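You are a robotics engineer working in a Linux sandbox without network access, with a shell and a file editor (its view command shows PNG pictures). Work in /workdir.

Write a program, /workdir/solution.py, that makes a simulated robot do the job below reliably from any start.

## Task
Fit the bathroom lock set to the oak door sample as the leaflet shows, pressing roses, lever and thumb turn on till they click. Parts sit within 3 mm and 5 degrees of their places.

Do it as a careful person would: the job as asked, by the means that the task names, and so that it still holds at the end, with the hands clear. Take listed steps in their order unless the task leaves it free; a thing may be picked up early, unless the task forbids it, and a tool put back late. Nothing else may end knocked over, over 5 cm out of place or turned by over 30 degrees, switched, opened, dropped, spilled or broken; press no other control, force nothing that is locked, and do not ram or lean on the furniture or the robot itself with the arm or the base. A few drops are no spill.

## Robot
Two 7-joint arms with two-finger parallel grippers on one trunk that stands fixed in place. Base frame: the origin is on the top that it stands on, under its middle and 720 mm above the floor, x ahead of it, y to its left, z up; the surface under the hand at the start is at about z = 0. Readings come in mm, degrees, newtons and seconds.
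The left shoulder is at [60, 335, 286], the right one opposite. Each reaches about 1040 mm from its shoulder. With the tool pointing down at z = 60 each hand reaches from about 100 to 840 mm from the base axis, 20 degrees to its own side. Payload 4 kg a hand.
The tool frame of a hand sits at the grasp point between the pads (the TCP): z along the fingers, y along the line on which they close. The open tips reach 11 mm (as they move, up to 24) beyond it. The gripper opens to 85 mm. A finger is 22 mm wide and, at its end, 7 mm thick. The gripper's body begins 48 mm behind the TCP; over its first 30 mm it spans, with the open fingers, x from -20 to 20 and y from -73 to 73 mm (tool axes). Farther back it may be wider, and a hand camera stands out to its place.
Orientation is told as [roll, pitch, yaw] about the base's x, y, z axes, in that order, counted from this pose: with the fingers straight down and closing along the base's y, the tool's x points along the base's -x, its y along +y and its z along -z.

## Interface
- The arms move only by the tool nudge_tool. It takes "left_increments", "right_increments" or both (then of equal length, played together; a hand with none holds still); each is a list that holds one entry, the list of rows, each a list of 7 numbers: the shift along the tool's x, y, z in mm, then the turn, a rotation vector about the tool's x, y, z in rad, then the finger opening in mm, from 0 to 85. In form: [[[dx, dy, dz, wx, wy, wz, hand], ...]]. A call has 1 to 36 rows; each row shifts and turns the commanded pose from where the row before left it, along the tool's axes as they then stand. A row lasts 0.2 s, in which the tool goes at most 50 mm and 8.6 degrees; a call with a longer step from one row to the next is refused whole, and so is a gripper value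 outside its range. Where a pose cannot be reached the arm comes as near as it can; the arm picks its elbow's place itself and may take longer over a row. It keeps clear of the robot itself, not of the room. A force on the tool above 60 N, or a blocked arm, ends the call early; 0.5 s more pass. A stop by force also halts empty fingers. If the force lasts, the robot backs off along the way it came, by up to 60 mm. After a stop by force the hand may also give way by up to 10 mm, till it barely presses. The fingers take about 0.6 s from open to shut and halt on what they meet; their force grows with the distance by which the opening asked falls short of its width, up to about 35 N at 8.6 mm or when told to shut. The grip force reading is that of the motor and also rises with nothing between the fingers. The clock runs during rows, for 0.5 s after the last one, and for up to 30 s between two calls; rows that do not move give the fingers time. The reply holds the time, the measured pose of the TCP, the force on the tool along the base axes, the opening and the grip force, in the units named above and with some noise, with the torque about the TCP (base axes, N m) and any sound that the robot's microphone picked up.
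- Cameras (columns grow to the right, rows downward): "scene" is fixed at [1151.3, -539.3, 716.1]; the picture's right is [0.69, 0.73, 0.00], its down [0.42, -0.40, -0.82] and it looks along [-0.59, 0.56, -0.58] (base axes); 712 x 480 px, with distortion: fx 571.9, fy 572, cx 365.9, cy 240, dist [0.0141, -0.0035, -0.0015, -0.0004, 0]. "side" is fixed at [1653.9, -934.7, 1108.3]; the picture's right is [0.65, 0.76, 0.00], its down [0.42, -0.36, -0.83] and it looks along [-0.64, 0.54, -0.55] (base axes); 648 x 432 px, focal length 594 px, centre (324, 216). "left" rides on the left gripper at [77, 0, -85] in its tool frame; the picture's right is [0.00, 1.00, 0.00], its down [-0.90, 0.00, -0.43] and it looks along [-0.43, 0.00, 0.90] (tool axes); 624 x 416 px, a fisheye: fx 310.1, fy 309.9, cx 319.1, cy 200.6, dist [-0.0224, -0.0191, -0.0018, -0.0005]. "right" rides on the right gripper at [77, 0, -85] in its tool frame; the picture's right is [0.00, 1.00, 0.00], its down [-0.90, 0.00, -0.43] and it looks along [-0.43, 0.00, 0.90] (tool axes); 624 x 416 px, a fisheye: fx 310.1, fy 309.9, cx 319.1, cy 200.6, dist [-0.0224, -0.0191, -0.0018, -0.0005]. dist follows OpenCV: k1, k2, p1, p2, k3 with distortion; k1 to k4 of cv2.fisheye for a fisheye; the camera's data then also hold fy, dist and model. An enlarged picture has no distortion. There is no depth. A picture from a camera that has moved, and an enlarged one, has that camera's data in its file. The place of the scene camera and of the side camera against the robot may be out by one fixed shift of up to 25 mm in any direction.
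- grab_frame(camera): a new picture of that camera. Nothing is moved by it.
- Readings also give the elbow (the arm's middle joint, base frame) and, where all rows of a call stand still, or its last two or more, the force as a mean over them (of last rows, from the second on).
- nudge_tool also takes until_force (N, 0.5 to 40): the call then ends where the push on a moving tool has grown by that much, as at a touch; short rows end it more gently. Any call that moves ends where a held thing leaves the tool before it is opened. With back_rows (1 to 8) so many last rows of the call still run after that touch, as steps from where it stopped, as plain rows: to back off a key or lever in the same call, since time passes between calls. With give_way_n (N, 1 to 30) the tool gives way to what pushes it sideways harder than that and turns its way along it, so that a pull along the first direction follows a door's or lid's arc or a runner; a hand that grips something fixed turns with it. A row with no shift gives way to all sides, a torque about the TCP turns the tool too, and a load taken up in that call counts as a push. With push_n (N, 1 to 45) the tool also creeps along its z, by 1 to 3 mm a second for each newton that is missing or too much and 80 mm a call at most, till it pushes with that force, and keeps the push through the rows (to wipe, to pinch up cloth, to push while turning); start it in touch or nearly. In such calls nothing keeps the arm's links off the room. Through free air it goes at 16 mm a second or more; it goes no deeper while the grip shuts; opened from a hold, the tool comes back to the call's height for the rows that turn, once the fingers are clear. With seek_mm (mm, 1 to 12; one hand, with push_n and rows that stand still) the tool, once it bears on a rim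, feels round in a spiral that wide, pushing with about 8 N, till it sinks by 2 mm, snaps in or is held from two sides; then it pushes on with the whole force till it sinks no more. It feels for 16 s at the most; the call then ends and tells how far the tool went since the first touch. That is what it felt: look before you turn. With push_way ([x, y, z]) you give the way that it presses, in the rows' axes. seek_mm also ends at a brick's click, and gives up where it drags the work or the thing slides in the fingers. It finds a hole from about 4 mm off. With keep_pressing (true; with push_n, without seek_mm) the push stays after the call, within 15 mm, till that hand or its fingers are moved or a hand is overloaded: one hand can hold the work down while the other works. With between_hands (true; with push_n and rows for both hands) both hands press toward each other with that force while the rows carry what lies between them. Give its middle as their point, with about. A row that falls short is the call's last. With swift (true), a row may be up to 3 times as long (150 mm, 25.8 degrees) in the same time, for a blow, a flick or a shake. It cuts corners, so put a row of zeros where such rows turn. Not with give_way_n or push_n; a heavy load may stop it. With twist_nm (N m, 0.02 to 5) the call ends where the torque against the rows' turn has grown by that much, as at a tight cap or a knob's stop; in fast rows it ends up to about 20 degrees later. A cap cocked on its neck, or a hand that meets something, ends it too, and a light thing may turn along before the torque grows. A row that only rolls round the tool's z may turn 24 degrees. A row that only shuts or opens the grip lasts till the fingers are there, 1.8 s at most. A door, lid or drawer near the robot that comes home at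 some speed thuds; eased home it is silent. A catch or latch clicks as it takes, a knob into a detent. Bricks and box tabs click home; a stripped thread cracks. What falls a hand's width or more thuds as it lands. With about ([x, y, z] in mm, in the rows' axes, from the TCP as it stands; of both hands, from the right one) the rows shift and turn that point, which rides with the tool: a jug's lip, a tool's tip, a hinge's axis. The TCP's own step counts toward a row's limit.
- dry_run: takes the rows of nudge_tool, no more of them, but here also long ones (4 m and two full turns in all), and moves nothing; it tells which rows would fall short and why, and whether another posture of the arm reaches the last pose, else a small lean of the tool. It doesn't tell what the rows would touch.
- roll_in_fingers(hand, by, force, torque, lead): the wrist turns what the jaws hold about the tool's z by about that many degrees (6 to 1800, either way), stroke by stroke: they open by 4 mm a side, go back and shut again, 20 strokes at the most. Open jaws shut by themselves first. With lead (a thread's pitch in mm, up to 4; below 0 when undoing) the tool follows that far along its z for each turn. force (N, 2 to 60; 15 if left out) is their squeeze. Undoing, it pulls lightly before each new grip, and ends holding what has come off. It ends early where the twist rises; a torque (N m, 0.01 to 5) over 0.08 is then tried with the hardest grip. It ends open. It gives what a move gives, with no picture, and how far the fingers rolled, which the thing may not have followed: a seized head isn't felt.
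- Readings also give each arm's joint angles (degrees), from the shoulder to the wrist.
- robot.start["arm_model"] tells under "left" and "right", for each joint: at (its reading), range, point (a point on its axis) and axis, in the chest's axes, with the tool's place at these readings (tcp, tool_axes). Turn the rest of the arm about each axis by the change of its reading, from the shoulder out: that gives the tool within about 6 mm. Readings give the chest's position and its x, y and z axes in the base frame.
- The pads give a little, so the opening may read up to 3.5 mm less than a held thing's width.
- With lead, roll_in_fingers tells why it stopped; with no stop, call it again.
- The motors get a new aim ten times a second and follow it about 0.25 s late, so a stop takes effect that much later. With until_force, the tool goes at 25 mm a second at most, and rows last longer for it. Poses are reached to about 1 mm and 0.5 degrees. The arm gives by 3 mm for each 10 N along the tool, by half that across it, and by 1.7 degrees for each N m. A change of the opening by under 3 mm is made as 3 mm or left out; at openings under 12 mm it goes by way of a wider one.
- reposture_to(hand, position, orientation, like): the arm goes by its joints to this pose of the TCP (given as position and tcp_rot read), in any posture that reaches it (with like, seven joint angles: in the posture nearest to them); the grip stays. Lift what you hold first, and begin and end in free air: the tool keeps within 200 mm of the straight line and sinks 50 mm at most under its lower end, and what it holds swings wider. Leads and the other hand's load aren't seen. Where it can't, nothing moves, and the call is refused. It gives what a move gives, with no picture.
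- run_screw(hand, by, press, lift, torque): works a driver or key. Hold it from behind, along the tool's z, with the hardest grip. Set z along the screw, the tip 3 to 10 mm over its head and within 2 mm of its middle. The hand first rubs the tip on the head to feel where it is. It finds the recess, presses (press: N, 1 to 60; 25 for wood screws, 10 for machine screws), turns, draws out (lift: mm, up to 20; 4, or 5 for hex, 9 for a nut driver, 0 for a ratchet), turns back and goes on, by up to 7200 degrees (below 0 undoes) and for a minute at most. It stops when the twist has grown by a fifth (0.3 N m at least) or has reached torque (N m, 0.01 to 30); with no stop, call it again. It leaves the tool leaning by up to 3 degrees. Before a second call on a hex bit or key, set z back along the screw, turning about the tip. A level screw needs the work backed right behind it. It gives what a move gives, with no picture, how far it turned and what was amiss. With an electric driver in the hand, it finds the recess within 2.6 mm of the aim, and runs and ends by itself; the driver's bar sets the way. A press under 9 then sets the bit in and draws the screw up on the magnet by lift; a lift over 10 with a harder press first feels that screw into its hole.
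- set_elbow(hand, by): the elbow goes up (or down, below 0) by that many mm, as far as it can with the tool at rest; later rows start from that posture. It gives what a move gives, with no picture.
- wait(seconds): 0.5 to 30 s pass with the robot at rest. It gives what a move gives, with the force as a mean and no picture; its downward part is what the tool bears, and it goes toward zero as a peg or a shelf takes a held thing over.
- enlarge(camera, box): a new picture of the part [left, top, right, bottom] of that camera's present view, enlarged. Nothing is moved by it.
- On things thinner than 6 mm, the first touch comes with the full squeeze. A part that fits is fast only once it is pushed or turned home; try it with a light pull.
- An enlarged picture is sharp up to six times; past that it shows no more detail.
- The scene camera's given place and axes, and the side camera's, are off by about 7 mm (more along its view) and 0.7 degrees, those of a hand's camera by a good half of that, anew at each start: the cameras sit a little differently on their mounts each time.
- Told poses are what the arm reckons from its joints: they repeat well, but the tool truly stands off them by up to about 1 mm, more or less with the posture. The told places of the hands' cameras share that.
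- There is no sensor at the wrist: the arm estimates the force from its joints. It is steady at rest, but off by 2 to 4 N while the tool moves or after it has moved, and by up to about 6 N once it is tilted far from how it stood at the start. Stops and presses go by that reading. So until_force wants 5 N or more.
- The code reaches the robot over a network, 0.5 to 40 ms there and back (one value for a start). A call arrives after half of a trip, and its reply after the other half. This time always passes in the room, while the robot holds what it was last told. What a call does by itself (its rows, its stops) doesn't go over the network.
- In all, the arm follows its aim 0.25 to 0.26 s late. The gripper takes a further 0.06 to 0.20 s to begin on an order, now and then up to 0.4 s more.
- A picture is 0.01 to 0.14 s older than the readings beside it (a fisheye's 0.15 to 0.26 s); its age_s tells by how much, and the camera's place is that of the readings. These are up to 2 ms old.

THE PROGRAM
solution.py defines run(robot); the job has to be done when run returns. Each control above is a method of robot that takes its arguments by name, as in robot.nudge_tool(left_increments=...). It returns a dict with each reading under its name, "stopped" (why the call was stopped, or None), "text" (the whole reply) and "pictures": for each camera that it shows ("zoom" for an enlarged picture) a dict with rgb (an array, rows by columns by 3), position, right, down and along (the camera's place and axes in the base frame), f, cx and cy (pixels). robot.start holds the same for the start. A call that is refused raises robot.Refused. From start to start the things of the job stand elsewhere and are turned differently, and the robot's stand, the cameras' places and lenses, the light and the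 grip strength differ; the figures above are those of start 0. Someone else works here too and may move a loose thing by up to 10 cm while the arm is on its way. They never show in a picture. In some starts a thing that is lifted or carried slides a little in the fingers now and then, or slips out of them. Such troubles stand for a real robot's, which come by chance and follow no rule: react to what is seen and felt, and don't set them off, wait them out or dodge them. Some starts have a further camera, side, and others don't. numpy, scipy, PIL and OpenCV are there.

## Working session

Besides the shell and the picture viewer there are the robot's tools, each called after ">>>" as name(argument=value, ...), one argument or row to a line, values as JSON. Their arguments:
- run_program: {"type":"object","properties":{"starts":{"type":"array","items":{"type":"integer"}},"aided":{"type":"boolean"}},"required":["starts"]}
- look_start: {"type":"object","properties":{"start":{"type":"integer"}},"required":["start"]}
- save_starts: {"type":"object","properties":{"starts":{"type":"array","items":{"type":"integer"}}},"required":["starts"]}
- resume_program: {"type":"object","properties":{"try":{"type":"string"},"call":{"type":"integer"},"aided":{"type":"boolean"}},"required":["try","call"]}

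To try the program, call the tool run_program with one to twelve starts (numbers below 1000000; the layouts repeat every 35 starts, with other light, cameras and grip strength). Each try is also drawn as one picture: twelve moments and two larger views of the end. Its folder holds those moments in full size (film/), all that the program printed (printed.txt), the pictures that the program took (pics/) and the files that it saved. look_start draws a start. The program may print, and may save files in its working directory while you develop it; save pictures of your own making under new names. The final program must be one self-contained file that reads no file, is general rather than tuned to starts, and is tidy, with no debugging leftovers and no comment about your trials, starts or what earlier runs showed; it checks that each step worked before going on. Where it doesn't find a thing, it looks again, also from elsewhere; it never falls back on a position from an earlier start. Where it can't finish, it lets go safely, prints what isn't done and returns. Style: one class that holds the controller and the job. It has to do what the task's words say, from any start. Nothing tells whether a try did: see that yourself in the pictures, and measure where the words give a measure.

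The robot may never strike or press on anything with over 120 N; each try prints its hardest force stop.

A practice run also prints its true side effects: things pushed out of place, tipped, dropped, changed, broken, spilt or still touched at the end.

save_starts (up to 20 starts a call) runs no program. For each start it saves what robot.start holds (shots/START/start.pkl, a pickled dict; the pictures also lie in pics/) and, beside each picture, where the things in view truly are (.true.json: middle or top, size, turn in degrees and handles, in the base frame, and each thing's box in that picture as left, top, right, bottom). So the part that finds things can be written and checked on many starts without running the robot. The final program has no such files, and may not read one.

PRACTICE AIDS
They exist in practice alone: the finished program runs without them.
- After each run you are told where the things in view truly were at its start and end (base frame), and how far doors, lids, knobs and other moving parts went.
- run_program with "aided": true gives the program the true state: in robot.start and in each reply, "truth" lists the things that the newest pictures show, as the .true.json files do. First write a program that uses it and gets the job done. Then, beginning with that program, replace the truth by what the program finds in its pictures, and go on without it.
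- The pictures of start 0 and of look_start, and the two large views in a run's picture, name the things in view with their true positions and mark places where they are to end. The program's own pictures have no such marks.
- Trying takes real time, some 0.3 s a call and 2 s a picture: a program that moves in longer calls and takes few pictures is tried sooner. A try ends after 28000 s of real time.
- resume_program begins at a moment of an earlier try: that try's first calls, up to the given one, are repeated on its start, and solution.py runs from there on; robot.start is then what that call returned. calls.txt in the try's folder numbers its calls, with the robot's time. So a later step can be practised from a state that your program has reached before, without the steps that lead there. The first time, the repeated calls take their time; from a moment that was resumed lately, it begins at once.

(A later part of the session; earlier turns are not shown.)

```bash
cd /workdir; cat src/65_parts.py src/70_handle.py
```

```text
    def get_bearings(self):
        """Finds the door sample, how the cameras sit, the leaflet's stand and the parts."""
        views = [self.find_door()]
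        for hand, margin in (('right', 30), ('left', 22)):
            self.margin = margin
            self.calibrate(hand, views)
        self.parts = {name: self.door @ m for name, m in SPINDLE_RACK.items()}
        self.rest('left')
        scene = self.photo('scene', moved(self.door, (80, 60, 40)), 560)
        x, match = fit(STATION, [scene], lambda x, v: inv(v.camera @ twist(x)) @ self.door,
                       (18, 18, 18, 0.7, 0.7, 0.7), (40, 25, 12, 6, 3, 2))
        self.fixes['scene'], scene.camera = twist(x), scene.camera @ twist(x)
        self.scene_agrees = match > 0.33
        leaflet, match = find_leaflet(views[:1] + [scene] * self.scene_agrees, self.door)
        self.leaflet = leaflet if match > 0.22 else None
        self.survey()

    def read(self, view):
        return read_metal(view, self.door, self.furniture())

    def nearest_hand(self, point):
        return min(HANDS, key=lambda hand: norm(point - self.chains[hand].points[1]))

    def survey(self):
        """Looks over the whole worktop for the loose parts."""
        spots = moved(self.door, SURVEY + self.random.normal(0, (25, 25, 0), np.shape(SURVEY)) * (self.surveys > 0))
        leans = ((0, 15, 30, 42), (30, 42), (20, 50))[self.surveys % 3]
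        self.surveys += 1
        views = []
        for hand in HANDS:
            self.rest(OTHER[hand])
            for spot in spots:
                if self.nearest_hand(spot) == hand:
                    with suppress(Setback):
                        views.append(self.read(self.look(hand, spot, 240, (380, 430), leans)))
        if self.scene_agrees:
            self.rest(HANDS[-1])
            views.append(self.read(self.photo('scene', moved(self.door, (20, 0, 20)), 520)))
        held = [load.name for load in self.loads.values() if load]
        self.parts = {n: m for n, m in self.parts.items() if n in (*self.fitted, *SPINDLE_RACK, *held)}
        self.identify(views)
        for colour in {shape_of(name).colour for name in SEATS if name not in self.parts}:
            patches = [unclaimed(patch, self.parts) for patch in metal_spots(views, self.door, colour)]
            for patch in [patch for patch in patches if len(patch) > 20][:4]:
                if any(shape_of(name).colour == colour for name in SEATS if name not in self.parts):
                    with suppress(Setback):
                        self.identify(self.close_views(patch.mean(0) + 15 * Z, 120))
        return views

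    def identify(self, views):
        missing = [name for name in SEATS if name not in self.parts]
        fixed = self.furniture() + self.columns()
        self.parts = identify(missing, self.parts, views, self.door, fixed, self.random, self.surveys > 1)

    def close_views(self, point, radius, without=(), targets=None):
        """Two looks at the point from different sides."""
        first = self.nearest_hand(point)
        for hand in (first, OTHER[first]):
            views = []
            with suppress(Setback):
                self.rest(OTHER[hand])
                for leans in ((0, 15, 30, 45), (30, 45)):
                    view = self.look(hand, point, radius, (230, 280), leans, earlier=views, without=without, targets=targets)
                    views.append(self.read(view))
                return views
        raise Setback('neither hand can get a look at it')

    def locate(self, name):
        """Finds from close by exactly how a loose part lies."""
        model, guess = shape_of(name), self.parts[name]
        middle = moved(guess, model.middle)
        try:
            views = self.close_views(middle, model.radius + 40, [name])
        except Setback:
            self.forget(name)
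            raise
        if name in SPINDLE_RACK and abs(guess[2, 2]) > 0.97:
            self.parts[name], match = fit_pose(model, views, guess, (1.5, 1.5, 1, 0.7, 0.7, 5), (3, 1.5, 0.7), self.furniture())
            if match > 0.2:
                return
        spots = middle * (1, 1, 0) + floor_at(self.door, middle) * Z + self.random.normal(0, (12, 12, 0), (50, 3))
        lean = 180 if guess[2, 2] < 0.85 else model.lean
        found = settle(model, views, guess, self.furniture()), search(model, views, spots, self.random, self.furniture(), lean)
        score, part = max(found, key=rating)
        self.parts[name] = bedded(model, part, self.furniture() + [TABLE])
        if score < SURE + 0.08 * (name in SPINDLE_RACK):
            self.forget(name)
            raise Setback('it is no longer where it was')

    def fixed_solids(self):
        return self.furniture() + solids_of({name: self.parts[name] for name in self.fitted})

    def anchored(self, view, point):
        """The view with its camera shifted so that the door sample, near the point, is where it is known to be."""
        rims = [ROSE.edges + np.r_[SEATS[n][:3, 3], [0] * 10] for n in self.fitted if n.endswith('rose')]
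        solids = DOOR.solids + solids_of({name: SEATS[name] for name in self.fitted})
        sample_piece = SimpleNamespace(solids=solids, edges=np.concatenate([DOOR.edges] + rims), middle=moved(inv(self.door), point))
        loads = [s for h, load in self.loads.items() if load for s in placed(self.load_pose(h), shape_of(load.name).solids)]
        view.slack = 0.1
        door, match = fit_pose(sample_piece, [view], self.door, (1, 1, 1, 0.15, 0.15, 0.15), (3, 1.5, 0.8, 0.6), loads)
        if match > 0.25:
            view.camera = self.door @ inv(door) @ view.camera
        view.slack = 0.2 if match > 0.25 else 1.0
        return view

    def in_seat(self, name, views):
        """The pose on the way into its seat in which the part best explains the views, and how well it shows there."""
        model, seat, screens = shape_of(name), self.door @ SEATS[name], self.fixed_solids()
        guesses = [seat @ pose(-short * model.way - out * Y) for short in np.arange(0, min(model.depth, 50), 1.5)
                   for out in ((0, 2, 4) if name in THROUGH else (0,))]
        likely = sorted(guesses[1:] + [self.parts.get(name, seat)], key=lambda m: -evidence(model, views, m, screens, 1.0))
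        found = [fit_pose(model, views, m, (1, 1, 1, 1, 1, 2), (2.5, 1.2, 0.7), screens)[0] for m in [seat] + likely[:4]]
        part = max(found, key=lambda m: evidence(model, views, m, screens))
        votes = support(model, views, part, screens)
        return part, votes.sum() / (len(votes) + 10)

    def examine(self, name):
        """Looks at the part's seat, and tells whether the part is in it or on the way in. An empty
        mortise has the edges of a flush faceplate, so that counts only for one that was pushed there."""
        model, seat = shape_of(name), self.door @ SEATS[name]
        pushed = name in self.parts and self.offset(name)[0] < 2 * FLUSH
        targets = moved(seat, thinned(model.points, 150))
        targets = targets[distance(self.fixed_solids(), targets) > 1]
        point = moved(seat, -6 * Y) if name in TUBES else targets.mean(0)
        views = self.close_views(point, 90, [name], targets)
        self.parts[name], shown = self.in_seat(name, [self.anchored(view, point) for view in views])
        flush = name in TUBES and self.offset(name)[0] < FLUSH
        if not (pushed if flush else shown > (0.17 if pushed else 0.25)):
            self.forget(name)
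        return name in self.parts

    def forget(self, name):
        self.parts.pop(name, None)

    # ------------------------------------------------------------ choosing how to hold a part

    def resting(self, hand):
        return self.arm_solids(hand, self.rest_posture(hand))

    def ways_in(self, hand, *stages):
        """Posture and cost for tool poses from which the arm can go straight on through the later stages."""
        other = self.resting(OTHER[hand])
        first, cost = self.postures(hand, stages[0], other)
        q, cover = first, hand_balls(40)
        for start, goal in zip(stages, stages[1:]):
            q, good = follow(self.chains[hand], q, start, goal)
            cost = np.where(good & (self.arm_room(hand, q, other) > 10), cost, np.inf)
        room = np.min([(clearance(other, carried(tools, cover[:, :3]), 80) - cover[:, 3]).min(1) for tools in stages], 0)
        return first, np.where(room > 0, cost + 0.5 * strain(self.chains[hand], q) + 2 * ramp(room, 25, 0), np.inf)

    def seatings(self, hand, name, grips, width):
        """For each grip: the posture above the seat from which the part can be fitted, and its cost."""
        model, seat = shape_of(name), self.door @ SEATS[name]
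        shorts = np.array([self.let_go_at(name, grip, width) for grip in grips])
        ends = np.array([seat @ pose(-max(short, 4) * model.way) @ grip for grip, short in zip(grips, shorts)])
        hovers = seat @ pose(-(model.depth + HOVER) * model.way) @ grips
        obstacles = self.furniture() + self.things(name)
        room = np.min([hand_gap(tools, gap, obstacles) for tools, gap in (
            (ends, width), (ends, width + RELEASE), ((ends + hovers) / 2, width), (hovers, width))], 0)
        q, cost = self.ways_in(hand, shift(z=STANDOFF) @ hovers, hovers, ends)
        return q, np.where((room > 1) & (shorts < 42), cost + ramp(room, 4, 1), np.inf)

    @staticmethod
    def let_go_at(name, grip, width):
        """How far short of its seat a part is when the fingers have to let it go."""
        if name not in TUBES:
            return 0.0
        points = moved(grip, hand_skin(round(width)))
        return points[points[:, 2] < DOOR_TOP - MORTISE_Z + 5, 1].max(initial=0) + 4

    def tried_before(self, name, tool):
        """A cost for picking the part up once more in a way that has not got it fitted."""
        gaps = [apart(tool, earlier) for picked, earlier in self.picks if picked == name]
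        return sum(1.2 * ramp(turned, 25, 0) for off, turned in gaps if off < 20)

    def pick_options(self, name, options, margin=1.2):
        """Of the pairs of symmetry and grasp, the cheapest ones with which a hand can lift the part."""
        part, obstacles = self.parts[name], self.furniture() + self.things(name)
        options = sorted(options, key=lambda option: option[1].cost)
        tools = np.reshape([part @ symmetry @ g.pose for symmetry, g in options], (-1, 4, 4))
        tips = np.array([[(x, k * (g.width / 2 + 9), tip_reach(g.width)) for x in (-11, 11) for k in (1, -1)] for _, g in options])
        possible = (tools[:, 2, 2] < -0.5) & (carried(tools, tips.reshape(-1, 4, 3))[..., 2].min(1) > margin - 0.4)
        plans, rooms = [], {}
        for hand in HANDS:
            wrists = moved_by_each(tools, -310 * Z) - self.chains[hand].points[1]
            free = []
            for k in np.flatnonzero(possible & (norm(wrists, axis=1) < 728)):
                grasp = options[k][1]
                if k not in rooms:
                    rooms[k] = (grasp.fits or pads_only(name, grasp)) and approach_room(tools[k], grasp.width, obstacles, margin)
                free += [k] * bool(rooms[k])
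                if len(free) == 150:
                    break
            if free:
                q, cost = self.ways_in(hand, tools[free] @ shift(z=-LOOK_FROM), tools[free], shift(z=LIFT) @ tools[free])
                for k, posture, effort in zip(free, q, cost):
                    (symmetry, grasp), (opening, room) = options[k], rooms[k]
                    effort += grasp.cost + 2 * ramp(room, 8, 1) + 2 * ramp(opening - grasp.width, 16, 8) + 3 * (1 + tools[k, 2, 2])
                    effort += self.tried_before(name, tools[k])
                    plans.append(SimpleNamespace(hand=hand, q=posture, tool=tools[k], symmetry=symmetry, grasp=grasp,
                                                 opening=opening, cost=effort))
        return sorted((plan for plan in plans if np.isfinite(plan.cost)), key=lambda plan: plan.cost)

    def plan_pick(self, name, to_fit=True):
        """How the part is best picked up: in a grasp that fits it, else in one that the other hand
        can take it from, else in any grasp that lets it be laid down in the open."""
        fitting = fitting_grasps(name)
        seat_costs = {hand: dict(zip(map(id, fitting), self.seatings(hand, name, np.array([g.pose for g in fitting]), fitting[0].width)[1]))
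                      for hand in HANDS}
        direct = self.pick_options(name, product(shape_of(name).symmetries, fitting))
        best = min(((p.cost + to_fit * min(seat_costs[p.hand][id(p.grasp)], RELAY), p) for p in direct),
                   key=rating, default=(np.inf, None))
        if best[0] < HANDOVER + 1:
            return best[1]
        for count, margin in ((1200, 1.2), (4000, 1.05), (4000, 0.2)):
            rough = self.pick_options(name, [(np.eye(4), g) for g in rough_grasps(name, self.parts[name], self.random, count)], margin)
            if direct or rough:
                break
        for plan in sorted(direct + rough, key=lambda p: p.cost):
            total = plan.cost + to_fit * RELAY
            if to_fit and plan.cost + HANDOVER < best[0]:
                total = min([total] + [plan.cost + HANDOVER + cost + seat_costs[OTHER[plan.hand]][id(g)]
                                       for cost, _, g in takeovers(name, plan.grasp.pose, plan.grasp.width)])
            best = min(best, (total, plan), key=rating)
        return best[1]

    def meet(self, hand, relatives, costs, retreat=False):
        """Brings the hand into the open so that the other can take one of the poses relative to it,
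        and the other hand to there or, for a handover, to LOOK_FROM before it. Tells which pose."""
        other, load = OTHER[hand], self.loads[hand]
        level = load.name.endswith('rose') * load.pose[:3, 2] * np.sign(load.pose[2, 2])
        picks = self.random.integers(len(relatives), size=500 if level.any() else 300)
        tools = []
        for relative in relatives[picks]:
            across = Z - relative[:3, 2] + relative[:3, 3] / 300
            down = unit(Z + relative[:3, 2] + 0.1 * unit(np.cross(across, X + 0.1 * Y))) + self.random.uniform(0, 5) * level
            midway = frame(relative[:3, 3] / 2, down, across)
            place = self.random.uniform((270, -150, 170), (540, 130, 340))
            swivel = twist(np.r_[0, 0, 0, self.random.normal(0, (12, 14, 28))])
            tools.append(frame(place, -Z, -Y if hand == 'left' else Y) @ swivel @ inv(midway))
        tools = np.array(tools)
        partners = tools @ relatives[picks]
        back = shift(z=-LOOK_FROM * retreat)
        q, cost = self.ways_in(hand, tools, tools @ back)
        others_q, others_cost = self.ways_in(other, partners @ back, partners)
        room = np.minimum(self.hand_room(hand, tools, []), self.hand_room(other, partners @ back, []))
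        cost = np.where(room > 30, cost + others_cost + self.peril(hand, tools) + np.array(costs)[picks], np.inf)
        for k in np.argsort(cost)[:30]:
            if np.isfinite(cost[k]) and self.arm_room(other, others_q[k:k + 1], self.arm_solids(hand, q[k]))[0] > 30:
                self.rest(other)
                self.travel(hand, q[k], tools[k])
                self.travel(other, others_q[k], partners[k] @ back)
                return picks[k]
        raise Setback('the hands find no place to meet')

    # ------------------------------------------------------------ holding

    def load_pose(self, hand):
        return self.tool(hand) @ self.loads[hand].pose

    def holds(self, hand, width):
        return max(width - 5, 2) < self.gap(hand) < width + 3.5

    def grip(self, hand, name, part, grasp):
        """Shuts the fingers on a part that is in the given pose."""
        self.jaws(hand, 0)
        if not self.holds(hand, grasp.width):
            self.jaws(hand, spread_for(max(self.gap(hand), grasp.width), 5))
            raise Setback('the fingers did not get it')
        self.pushes = 0
        self.loads[hand] = SimpleNamespace(name=name, pose=clamped(inv(self.tool(hand)) @ part, grasp), width=grasp.width,
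                                           lean=self.tool(hand), flat=grasp.fits or name in (*TUBES, *THROUGH), lugs_gap=0, setbacks=0)

    def let_go(self, hand, opening=None):
        load = self.loads[hand]
        self.parts[load.name], self.loads[hand] = self.load_pose(hand), None
        self.jaws(hand, opening or load.width + RELEASE)

    def withdraw(self, hand, way):
        """Goes back into free air from wherever the hand has got to."""
        goal = pose(way) @ self.tool(hand)
        reply = self.rows(hand, [goal], 20)
        self.aims[hand] = self.tool(hand)
        if reply['stopped']:
            raise Setback(f"the {hand} hand was stopped: {reply['stopped']}")

    def check_load(self, hand, views):
        """Sees from two sides how the part lies in the fingers now; it may have slid or swung between the pads."""
        load, model = self.loads[hand], shape_of(self.loads[hand].name)
        if not self.holds(hand, load.width):
            raise Setback('it has slipped in the fingers')
        pads, screens = self.tool(hand) @ shift(z=tip_reach(load.width) - 6), self.fixed_solids()
        before, rocking = self.load_pose(hand), 0.1 if load.flat else 2.0

        def slipped(part, six):
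            return pads @ twist(six) @ inv(pads) @ part

        def merit(part, seen, tolerance):
            slip = untwist(inv(pads) @ part @ inv(before) @ pads)
            return evidence(model, seen, part, screens, tolerance) - norm(slip * (1.5, 3, 1.2, 1, 0.8, 1))

        def fitted_from(start):
            x, _ = fit(model, views, lambda x, v: inv(v.camera) @ slipped(start, x), (3, 0.7, 3, rocking, 4, rocking), (3, 1.5, 0.7), screens)
            part, seen = slipped(start, x), shifted(views, x[6:])
            return merit(part, seen, 0.45), part, seen

        guesses = [slipped(before, six) for six in self.random.laplace(0, (3, 0, 4, 0, 7, 0), (180, 6))]
        best = max(map(fitted_from, [before] + sorted(guesses, key=lambda m: -merit(m, views, 1.6))[:6]), key=rating)
        for six in self.random.normal(0, (1.5, 0, 2, 0, 2.5, 0), (7, 6)):
            best = max(best, fitted_from(slipped(best[1], six)), key=rating)
        score, part, seen = best
        if min(support(model, [view], part, screens).sum() for view in seen) < 8 or score < 5:
            raise Setback('it does not show in the fingers')
        load.pose = inv(self.tool(hand)) @ part

    def two_views(self, hand):
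        """The held part as the cameras of both hands see it."""
        model = shape_of(self.loads[hand].name)
        views = [self.photo(h, moved(self.load_pose(hand), model.middle), model.radius + 20) for h in (hand, OTHER[hand])]
        views[1].slack = 1.5
        return views

    def pick(self, name, plan):
        hand, model = plan.hand, shape_of(name)
        self.picks.append((name, plan.tool))
        self.rest(OTHER[hand])
        self.travel(hand, plan.q, plan.tool @ shift(z=-LOOK_FROM))
        view = self.read(self.photo(hand, moved(self.parts[name], model.middle), model.radius + 25))
        part, match = fit_pose(model, [view], self.parts[name], (1.2, 1.2, 1.2, 1.5, 1.5, 1.5), (3, 1.5, 0.8), self.furniture())
        if match < 0.13:
            raise Setback('it is not where it was')
        tool = pose((part - self.parts[name])[:3] @ np.r_[model.middle, 1] * (1, 1, 0.5)) @ plan.tool
        self.jaws(hand, plan.opening)
        try:
            self.move(hand, tool @ shift(z=-35))
            left = self.probe(hand, tool)
            if left > 3.5:
                raise Setback('the fingers met something on the way to it')
            if left:
                self.withdraw(hand, 1.3 * Z)
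            self.grip(hand, name, part @ plan.symmetry, plan.grasp)
        except Setback:
            self.withdraw(hand, -LOOK_FROM * tool[:3, 2])
            raise
        self.move(hand, *(shift(z=z) @ self.aims[hand] for z in (4, 12, LIFT)), step=20)

    def hand_over(self, giver, options):
        taker, load = OTHER[giver], self.loads[giver]
        model = shape_of(load.name)
        self.jaws(taker, spread_for(options[0][2].width, 12))
        choice = self.meet(giver, np.array([load.pose @ s @ g.pose for _, s, g in options]), [o[0] for o in options], True)
        _, symmetry, grasp = options[choice]
        views = self.two_views(giver)
        self.check_load(giver, views)
        views[0].slack, views[1].slack = 1.5, 0.2
        part = fit_pose(model, views, self.load_pose(giver), (1.5, 1.5, 1.5, 0.5, 0.5, 0.5), (2, 1, 0.6))[0]
        tool = part @ symmetry @ grasp.pose
        self.jaws(taker, spread_for(grasp.width, 6))
        try:
            self.move(taker, tool @ shift(z=-LOOK_FROM + 20), tool @ shift(z=-40))
            if self.probe(taker, tool) > 3:
                raise Setback('the second hand met something')
            self.grip(taker, load.name, part @ symmetry, grasp)
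        except Setback:
            self.withdraw(taker, -LOOK_FROM * tool[:3, 2])
            raise
        self.let_go(giver, load.width + 14)
        self.loads[taker].lean = DOWN
        self.withdraw(giver, -LOOK_FROM * self.tool(giver)[:3, 2])

    def find_lugs(self, hand):
        """Shows a rose's underside to the other hand's camera, to see how its lugs are turned."""
        other, load = OTHER[hand], self.loads[hand]
        to_tool = inv(self.mounts[other] @ self.fixes[other] @ turn(X, 8))
        centre = load.pose[:3, 3]
        sights = [unit(k * X - 0.6 * load.pose[:3, 2]) for k in (1, -1)]
        relatives = [frame(centre + 215 * s, -s, Y) @ turn(Z, a) @ to_tool for s in sights for a in range(0, 360, 45)]
        self.meet(hand, np.array(relatives), np.zeros(len(relatives)))
        views = self.two_views(hand)
        self.check_load(hand, views)
        view = views[1]
        part = fit_pose(ROSE, [view], self.load_pose(hand), (2, 2, 2, 1, 1, 0.01))[0]
        rough, dark = onto_lugs([view], part)
        view.slack = 0.1
        lugs, match = max((fit_pose(ROSE.lugs, [view], rough @ turn(Z, a), (1, 1, 1, 0.3, 0.3, 4), (2, 1.2, 0.7, 0.5))
                           for a in range(-12, 13, 4)), key=itemgetter(1))
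        if dark < LUG_DARKNESS or match < 0.2:
            raise Setback('its lugs do not show')
        load.pose, load.lugs_gap = load.pose @ turn(Z, heading_of(inv(part) @ lugs)), self.gap(hand)

    def lugs_unknown(self, hand):
        """Whether the load is a rose whose lugs have not been seen since it last shifted between the pads."""
        return self.loads[hand].name.endswith('rose') and abs(self.gap(hand) - self.loads[hand].lugs_gap) > 0.25

    def put_down(self, hand):
        """Lays what the hand holds on a free part of the table."""
        load, model = self.loads[hand], shape_of(self.loads[hand].name)
        spots = moved(self.door, ground((-450, 500), (-300, 250), 0, 40).reshape(-1, 3))
        obstacles = self.furniture() + self.things() + self.columns()
        room = distance(obstacles + placed(self.door, [APRON]), spots + 10 * Z) - model.radius
        spots = spots[np.argsort(norm(spots - (400, 0, 0), axis=1) - 10 * np.minimum(room, 55))[:12]]
        tools = []
        for spot, heading in product(spots, range(0, 360, 45)):
            tool = turn(Z, heading) @ pose(axes=load.lean[:3, :3])
            lowest = min(moved(tool @ load.pose, model.points)[:, 2].min(), moved(tool, hand_skin(round(load.width)))[:, 2].min())
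            tools.append(pose(spot - moved(tool @ load.pose, model.middle) * (1, 1, 0) - lowest * Z) @ tool)
        tools = np.array(tools)
        q, cost = self.ways_in(hand, shift(z=LIFT) @ tools, tools)
        cost[hand_gap(tools, load.width + RELEASE, obstacles) < 8] = np.inf
        best = cost.argmin()
        if not np.isfinite(cost[best]):
            raise Setback('there is no place to lay it down')
        self.rest(OTHER[hand])
        self.travel(hand, q[best], shift(z=LIFT) @ tools[best])
        self.move(hand, shift(z=25) @ tools[best])
        self.probe(hand, shift(z=-3) @ tools[best], 5)
        self.let_go(hand)
        self.withdraw(hand, LIFT * Z)
```

```bash
cd /workdir; cat src/80_job.py; cat dev/debug.py
```

```text
    # ------------------------------------------------------------ fitting a held part

    def align(self, hand, name):
        """Brings the part before its seat, by what both hands' cameras see of it and of the door. Gives the last views."""
        model, load, seat = shape_of(name), self.loads[hand], self.door @ SEATS[name]
        hover, mouth = seat @ pose(-(model.depth + HOVER) * model.way), moved(seat, model.nose - model.depth * model.way)
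        self.move(hand, shift(z=15) @ hover @ inv(load.pose), step=25)
        path = [s for m in (hover, seat) for s in placed(m @ inv(load.pose), fingers(spread_for(load.width, 6)) + PALM)]
        self.face(OTHER[hand], (mouth + moved(hover, model.middle)) / 2, (250, 300), (45, 57, 68), along=self.tool(hand)[:3, 1],
                  keep_clear=path, targets=np.r_[moved(hover, thinned(model.points, 40)), [mouth]])
        for _ in range(5):
            middle = (mouth + 2 * moved(self.load_pose(hand), model.middle)) / 3
            views = [self.anchored(self.photo(h, middle, 100), mouth) for h in (hand, OTHER[hand])]
            self.check_load(hand, views)
            if self.lugs_unknown(hand) or not suits_fitting(name, inv(load.pose), load.width):
                raise Setback('it has shifted in the fingers')
            off, turned = apart(self.load_pose(hand), hover)
            self.move(hand, hover @ inv(load.pose), step=25)
            if off < 3 and turned < 2.5:
                return views
        raise Setback('it does not stay in line with its seat')

    def spindle_top(self, name, views, screens):
        """Where the top of a seated spindle is; it has some play."""
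        model, seat = shape_of(name), self.door @ SEATS[name]
        screens = screens + self.furniture() + self.things(name)
        spindle, match = fit_pose(model, views, seat, (0.5, 0.5, 0.3, 1.5, 1.5, 3), (2.5, 1.2, 0.7), screens)
        return moved(spindle if match > 0.2 else seat, model.length * Z)

    def short_of(self, hand, goal, way):
        return (goal - self.tool(hand))[:3, 3] @ way

    def past(self, hand, goal, way, beyond):
        """The commanded pose carried on along the way, until it is that far beyond the goal."""
        return pose(((goal - self.aims[hand])[:3, 3] @ way + beyond) * way) @ self.aims[hand]

    def seek(self, hand, way):
        """Lets the tool feel its way in from a rim."""
        self.call('nudge_tool', **{hand + '_increments': [[[0.0] * 6 + [float(self.openings[hand])]] * 3]},
                  push_n=9, seek_mm=4, push_way=(way @ self.tool(hand)[:3, :3]).tolist())
        self.aims[hand] = self.tool(hand)

    def slide_in(self, hand, goal, way, play):
        """Moves along the way to the goal, feeling past rims. Tells how far it stays short."""
        left = np.inf
        for _ in range(3):
            self.probe(hand, self.past(hand, goal, way, play / 2), 1.5 * play)
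            before, left = left, self.short_of(hand, goal, way)
            if left < play or left > before - 1.5 or self.click():
                break
            self.seek(hand, way)
        return self.short_of(hand, goal, way)

    def press(self, hand, goal, way, forces):
        """Presses toward the goal ever harder, until there is a click. The arm stops late, so more
        than the greatest stopping force is reached by going a little faster."""
        for force in forces:
            if not self.click():
                self.feel(hand, self.past(hand, goal, way, 0.5 * force + 6), min(force, 40), 1.5 + 0.15 * max(force - 40, 0))

    def insert(self, hand, q, symmetry):
        """Puts a held part into its seat as far as the fingers can take it, and lets go."""
        load = self.loads[hand]
        name, model, seat = load.name, shape_of(load.name), self.door @ SEATS[load.name]
        load.pose = load.pose @ symmetry
        way, hover = self.door[:3, :3] @ model.way, seat @ pose(-(model.depth + HOVER) * model.way)
        self.rest(OTHER[hand])
        self.travel(hand, q, shift(z=STANDOFF) @ hover @ inv(load.pose))
        try:
            views = self.align(hand, name)
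            grip = inv(load.pose)
            self.sounds.clear()
            self.home.discard(THROUGH.get(name))
            if name in CLICKING:
                top = self.spindle_top(CLICKING[name], views, placed(self.load_pose(hand), model.solids))
                threaded = pose(top - 5 * Z, seat[:3, :3]) @ grip
                self.move(hand, shift(z=9) @ threaded, step=25)
                if self.slide_in(hand, threaded, way, 1.5) > 2.5:
                    raise Setback('it does not go over its spindle')
                self.feel(hand, pose(((threaded - seat @ grip)[:3, 3] @ way + 1.5) * way) @ seat @ grip, TOUCH)
            released = seat @ pose(-self.let_go_at(name, grip, load.width) * model.way)
            goal = released @ grip
            left = self.slide_in(hand, goal, way, 3.0 if name in CLICKING else 1.5)
            if left > 3.5 and not self.click():
                raise Setback(f'it stops {left:.0f} mm short')
        except Setback:
            load.lugs_gap = 0
            self.withdraw(hand, min(self.short_of(hand, hover @ inv(load.pose), way), 0) * way)
            self.withdraw(hand, STANDOFF * Z)
            raise
        if name in CLICKING:
            self.press(hand, goal, way, (14, 26))
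        self.let_go(hand)
        self.parts[name] = pose(-left * way) @ released
        if name in CLICKING and self.click():
            self.arrived(name)
        self.withdraw(hand, STANDOFF * Z)

    # ------------------------------------------------------------ pushing a part home with the fingertips

    def offset(self, name):
        """How far the part is short of its seat, how far beside the way there, and how far turned."""
        model, found = shape_of(name), []
        for symmetry in model.symmetries:
            off = untwist(inv(self.door @ SEATS[name]) @ self.parts[name] @ symmetry)
            off[5] *= not name.endswith('rose')
            short = -off[:3] @ model.way
            found.append((short, norm(off[:3] + short * model.way), norm(off[3:])))
        return min(found, key=lambda entry: entry[2])

    def at_seat(self, name):
        short, beside, turned = self.offset(name)
        return -8 < short < shape_of(name).depth and beside < 8 and turned < 20

    def started(self, name):
        """Whether the part is so far in that a push takes it home."""
        short, beside, turned = self.offset(name)
        return -8 < short < (48 if name in TUBES else 20 if name in THROUGH else 7) and beside < 5 and turned < 12

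    def arrived(self, name):
        self.parts[name] = self.door @ SEATS[name]
        self.home.add(name)

    def push(self, name):
        """Pushes a part until it clicks or, if it has no catch, until it is felt to be in its place."""
        model, seat = shape_of(name), self.door @ SEATS[name]
        way, (gap, tips, forces) = self.door[:3, :3] @ model.way, model.pushed
        ends = np.array([seat @ frame(tips, -Z, k * X) @ shift(z=-tip_reach(max(gap, 2))) for k in (1, -1)])
        befores = pose(-(max(self.offset(name)[0], 0) + RUN_UP) * way) @ ends
        aboves = shift(z=STANDOFF) @ befores
        blocked = np.where(hand_gap(befores, gap, self.furniture() + self.things(name)) > 1, 0, np.inf)
        plans = [(cost + blocked[k] + apart(self.tool(hand), aboves[k])[0] / 200, hand, k, q) for hand in HANDS if not self.loads[hand]
                 for k, (q, cost) in enumerate(zip(*self.ways_in(hand, aboves, befores, ends)))]
        cost, hand, k, q = min(plans, key=rating)
        if not np.isfinite(cost):
            raise Setback(f'no hand can get behind the {name}')
        self.rest(OTHER[hand])
        self.travel(hand, q, aboves[k])
        self.jaws(hand, gap)
        try:
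            if self.probe(hand, befores[k]) > 2:
                raise Setback(f'the fingers met something before the {name}')
            if self.probe(hand, pose(7 * way) @ ends[k], 9):
                self.press(hand, ends[k], way, forces)
            left = self.short_of(hand, ends[k], way)
        finally:
            self.withdraw(hand, -8 * way)
            self.withdraw(hand, STANDOFF * Z)
        self.parts[name] = pose(-left * way) @ seat
        if not (self.click() if name in CLICKING else abs(left) < 2):
            raise Setback(f'the {name} does not go home')
        self.arrived(name)

    # ------------------------------------------------------------ the job

    def take(self, name):
        """Picks the part up, or first makes room for that."""
        if not self.at_seat(name):
            self.locate(name)
        plan = self.plan_pick(name)
        if plan:
            return self.pick(name, plan)
        point = moved(self.parts[name], shape_of(name).middle)
        others = {n: distance(placed(m, shape_of(n).solids), point) for n, m in self.parts.items() if n not in (name, *self.fitted)}
        if min(others.values(), default=np.inf) > 90:
            raise Setback('the fingers cannot get at it')
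        self.clear_away(min(others, key=others.get))

    def hunt(self, name):
        """Looks for a part all over the worktop, then in its seat, and for a spindle also on end or in its rack."""
        views = self.survey()
        if name in self.parts or self.examine(name):
            return
        if name not in SPINDLE_RACK:
            raise Setback('it is nowhere to be seen')
        score, part = standing(shape_of(name), views, self.door, self.things() + self.columns(), self.furniture())
        self.parts[name] = part if score > 0.36 else self.door @ SPINDLE_RACK[name]

    def in_the_way(self, name):
        """A loose part that lies where this one has to pass, if there is one."""
        model, seat, grasp = shape_of(name), self.door @ SEATS[name], fitting_grasps(name)[0]
        points = np.r_[model.points, moved(grasp.pose, hand_skin(grasp.width + 12))]
        swept = np.concatenate([moved(seat @ pose(-short * model.way), points) for short in np.arange(0, model.depth + HOVER + 5, 12)])
        return next((n for n, m in self.parts.items() if n not in (name, *self.fitted)
                     and clearance(placed(m, shape_of(n).solids), swept, 10).min() < 2.5), None)

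    def clear_away(self, name):
        self.locate(name)
        plan = self.plan_pick(name, to_fit=False)
        if plan is None:
            raise Setback(f'the {name} is in the way')
        self.pick(name, plan)
        self.put_down(plan.hand)

    def bring(self, hand):
        """Takes a held part one step on: to its seat if the grip suits, or else into a better grip."""
        load = self.loads[hand]
        model = shape_of(load.name)
        if not self.holds(hand, load.width):
            raise Setback('it has slipped in the fingers')
        grips = np.array([inv(load.pose @ symmetry) for symmetry in model.symmetries])
        suits = np.array([suits_fitting(load.name, grip, load.width) for grip in grips])
        if suits.any() and self.lugs_unknown(hand):
            return self.find_lugs(hand)
        if suits.any():
            q, cost = self.seatings(hand, load.name, grips, load.width)
            cost = np.where(suits, cost + 0.5 * (np.arange(len(cost)) > 0), np.inf)
            if np.isfinite(cost.min()):
                return self.insert(hand, q[cost.argmin()], model.symmetries[cost.argmin()])
        options = takeovers(load.name, grips[0], load.width)[:8]
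        if options:
            later = self.seatings(OTHER[hand], load.name, np.array([g.pose for _, _, g in options]), options[0][2].width)[1]
            options = [(cost + more, s, g) for (cost, s, g), more in zip(options, later) if np.isfinite(more)]
        if options:
            return self.hand_over(hand, options)
        self.put_down(hand)

    def advance(self, name):
        """Does the next thing that the part needs."""
        holder = next((hand for hand in HANDS if self.loads[hand]), None)
        if disturbed := next((n for n in self.fitted if n not in self.home), None):
            self.push(disturbed)
        elif holder:
            (self.bring if self.loads[holder].name == name else self.put_down)(holder)
        elif blocker := self.in_the_way(name):
            self.clear_away(blocker)
        elif name not in self.parts:
            self.hunt(name)
        elif self.started(name) and self.pushes < 3:
            self.pushes += 1
            self.push(name)
        else:
            self.take(name)

    def recover(self, name):
        """After a setback: takes empty hands out of the way, lays down a part that is badly held, looks at the seat."""
        for hand in sorted(HANDS, key=lambda h: bool(self.loads[h])):
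            with suppress(Setback):
                if load := self.loads[hand]:
                    load.setbacks += 1
                    if load.setbacks > 2 or not self.holds(hand, load.width):
                        self.put_down(hand)
                else:
                    self.rest(hand)
        if not any(self.loads.values()) and name in self.parts and name not in self.home and self.at_seat(name):
            with suppress(Setback):
                self.examine(name)

    def fit_part(self, name):
        self.sounds.clear()
        self.pushes = setbacks = 0
        for _ in range(40):
            try:
                self.advance(name)
            except Setback as setback:
                print(f'{name}: {setback}')
                self.recover(name)
                setbacks += 1
            if self.home >= {name, *self.fitted}:
                return self.fitted.append(name)
            if setbacks == 12:
                break
        raise Setback(f'The {name} could not be fitted.')

    def work(self):
        try:
            self.get_bearings()
            for name in SEATS:
                self.fit_part(name)
        except Setback as setback:
            print(setback)
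        for hand in HANDS:
            try:
                if self.loads[hand]:
                    self.put_down(hand)
                if self.door is not None:
                    self.rest(hand)
            except Setback as setback:
                print(setback)
        undone = [name for name in SEATS if name not in self.fitted]
        print('Not fitted: ' + ', '.join(undone) if undone else 'The lock set is fitted.')


def run(robot):
    LockFitter(robot).work()


import pickle, time, traceback, os
np.set_printoptions(suppress=True, precision=1, linewidth=250)
KIND = {'tubular latch': 'latch', 'tubular bolt': 'bolt', 'door rose': 'rose', 'lever handle': 'lever', 'thumb turn': 'thumb turn', 'thick spindle': 'thick spindle', 'thin spindle': 'thin spindle'}
def slim(v):
    return dict(rgb=cv2.imencode('.jpg', v.rgb, [cv2.IMWRITE_JPEG_QUALITY, 97, cv2.IMWRITE_JPEG_SAMPLING_FACTOR, cv2.IMWRITE_JPEG_SAMPLING_FACTOR_444])[1], **{k: x for k, x in vars(v).items() if k not in ('rgb', 'blurs', 'screens', 'metal')}, screens=[tuple(s) for s in v.screens])
class Debug(LockFitter):
    calls, depth, shots = 0, 0, 0
    def log(s, *a):
        with open('log.txt', 'a') as f: print('%4.0f c%d%s' % (s.now['t'], s.calls, ' ' * s.depth), *a, file=f)
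    def call(s, control, **k):
        try: r = LockFitter.call(s, control, **k)
        except Refusal as e: s.log('REFUSED', e, *([k['hand'], s.joints(k['hand']), np.array(k['like']), s.joints(OTHER[k['hand']])] if 'like' in k else [])); raise
        except Setback as e: s.calls += 1; s.log('  > LOST', control, str(s.now.get('heard')), e); raise
        s.calls += 1
        with open('trace.pkl', 'ab') as f: pickle.dump(dict(c=s.calls, control=control, k=k, r={a: b for a, b in r.items() if a not in ('pictures', 'truth', 'text')}), f)
        if r.get('truth') and control == 'enlarge': s.truth = r['truth']
        if r.get('heard') or (r.get('stopped') and 'as much as was asked' not in r['stopped']):
            s.log('  >', control, r.get('heard') or '', '|', str(r.get('stopped')).split(';')[0][-70:])
        return r
    def photo(s, c, p, r):
        v = LockFitter.photo(s, c, p, r)
        v.truth, v.number = getattr(s, 'truth', []), s.shots
        os.makedirs('views', exist_ok=True)
        pickle.dump(dict(view=slim(v), door=s.door, leaflet=s.leaflet, parts=dict(s.parts), fitted=list(s.fitted), tools={h: s.tool(h) for h in HANDS}, loads={h: l and dict(vars(l)) for h, l in s.loads.items()}, point=p, stack=[f.name for f in traceback.extract_stack() if f.name in TRACED]), open('views/%03d.pkl' % s.shots, 'wb'))
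        s.shots += 1
        return v
    def err(s, name, m):
        sh = shape_of(name); c = moved(m, sh.middle)
        ts = [t for t in getattr(s, 'truth', []) if t['name'] in KIND and SHAPES[KIND[t['name']]] is sh and 'centre' in t]
        if not ts: return ''
        t = min(ts, key=lambda t: norm(c - t['centre']))
        return 'err %s tilt %.0f/%.0f yaw %.0f' % (c - t['centre'], np.degrees(np.arccos(np.clip(m[2, 2], -1, 1))), t.get('tilt', 0), (heading_of(m) - t['yaw'] + 90) % 180 - 90)
    def save(s):
        pickle.dump({k: v for k, v in vars(s).items() if k not in ('robot', 'now', 'cameras')} | {'cameras': {n: slim(v) for n, v in s.cameras.items()}}, open('state%d.pkl' % s.calls, 'wb'))
    def after(s, n, a, r, before):
        if n == 'check_load':
            l = s.loads[a[0]]; sup = [support(shape_of(l.name), [v], s.load_pose(a[0]), s.fixed_solids()) for v in a[1]]
            return 'sup %s change %s gap %.1f %s' % (' '.join('%.0f/%d' % (x.sum(), len(x)) for x in sup), untwist(inv(pose(l.pose[:3, 3])) @ l.pose @ inv(before) @ pose(l.pose[:3, 3])), s.gap(a[0]), s.err(l.name, s.load_pose(a[0])))
        if n in ('locate', 'examine') and a[0] in s.parts: return '%s %s %s' % ('sc%.2f' % LAST['score'] if n == 'locate' else '', np.array(s.offset(a[0])) if r else '', s.err(a[0], s.parts[a[0]]))
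        if n == 'in_seat': return 'shown %.2f' % r[1]
        if n == 'pick': return 'm%.2f' % LAST['match']
        if n == 'survey': return ' '.join('%s%s' % (k[:7], moved(inv(s.door) @ m, shape_of(k).middle).round()) for k, m in s.parts.items() if k not in s.fitted) + ' ERR ' + ' '.join('%.0f' % norm(np.array(e.split('[')[1].split(']')[0].split(), float)) if (e := s.err(k, m)) else '?' for k, m in s.parts.items() if k not in s.fitted)
        if n == 'plan_pick': return r and '%s cost %.1f lean %.0f w%d open %d fits %s' % (r.hand, r.cost, np.degrees(np.arccos(-r.tool[2, 2])), r.grasp.width, r.opening, r.grasp.fits)
        if n == 'spindle_top': return moved(inv(s.door @ SEATS[a[0]]), r)
        if n == 'find_lugs': return s.err(s.loads[a[0]].name, s.load_pose(a[0]))
        if n in ('feel', 'seek'): return '%s %s F %s' % ('%.0fN' % a[2] if n == 'feel' else '', 'short %s' % ((inv(s.door) @ a[1])[:3, 3] - (inv(s.door) @ s.tool(a[0]))[:3, 3]) if n == 'feel' else 'went %s' % ((inv(s.door) @ s.tool(a[0]))[:3, 3] - (inv(s.door) @ before)[:3, 3]), np.array(s.now[a[0] + '_contact_force']))
        if n == 'grip': return 'gap %.1f' % s.gap(a[0])
        if n == 'push': return 'left %.1f' % s.last_short
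        if n == 'get_bearings': return 'door %s %.1f scene %s leaflet %s' % (s.door[:3, 3], heading_of(s.door), s.scene_agrees, s.leaflet is not None)
        return '%.2f' % r if isinstance(r, (float, np.floating)) else r if isinstance(r, bool) else ''
    def short_of(s, *a):
        s.last_short = LockFitter.short_of(s, *a); return s.last_short
LAST = dict(match=0, score=0)
real_fit_pose, real_settle = fit_pose, settle
def fit_pose(*a, **k):
    r = real_fit_pose(*a, **k); LAST['match'] = r[1]; return r
def settle(*a, **k):
    r = real_settle(*a, **k); LAST['score'] = max(LAST['score'], r[0]); return r
TRACED = 'get_bearings calibrate survey locate examine in_seat plan_pick pick hand_over find_lugs put_down insert push align spindle_top slide_in seek feel check_load grip clear_away fit_part'.split()
def traced(n):
    f = getattr(LockFitter, n)
    def g(s, *a, **k):
        before = s.loads[a[0]].pose if n == 'check_load' else s.tool(a[0]) if n == 'seek' else None
        if n == 'locate': LAST['score'] = 0
        words = ' '.join(x for x in a if isinstance(x, str)); first = s.shots
        if n in ('fit_part', 'insert', 'hand_over', 'find_lugs'): s.save()
        s.depth += 1
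        try: r = f(s, *a, **k)
        except Setback as e: s.depth -= 1; s.log('!!', n, words, e); raise
        s.depth -= 1
        if n == 'feel' and not r: return r
        s.log(n, words, 'v%d-%d' % (first, s.shots - 1) if s.shots > first else '', s.after(n, a, r, before))
        return r
    setattr(Debug, n, g)
for n_ in TRACED:
    if hasattr(LockFitter, n_): traced(n_)
def run(robot):
    s = Debug(robot)
    try: s.work()
    except Exception: s.log(traceback.format_exc()); print(traceback.format_exc()[-600:])
    s.log('END cpu %.0f' % time.process_time())
```

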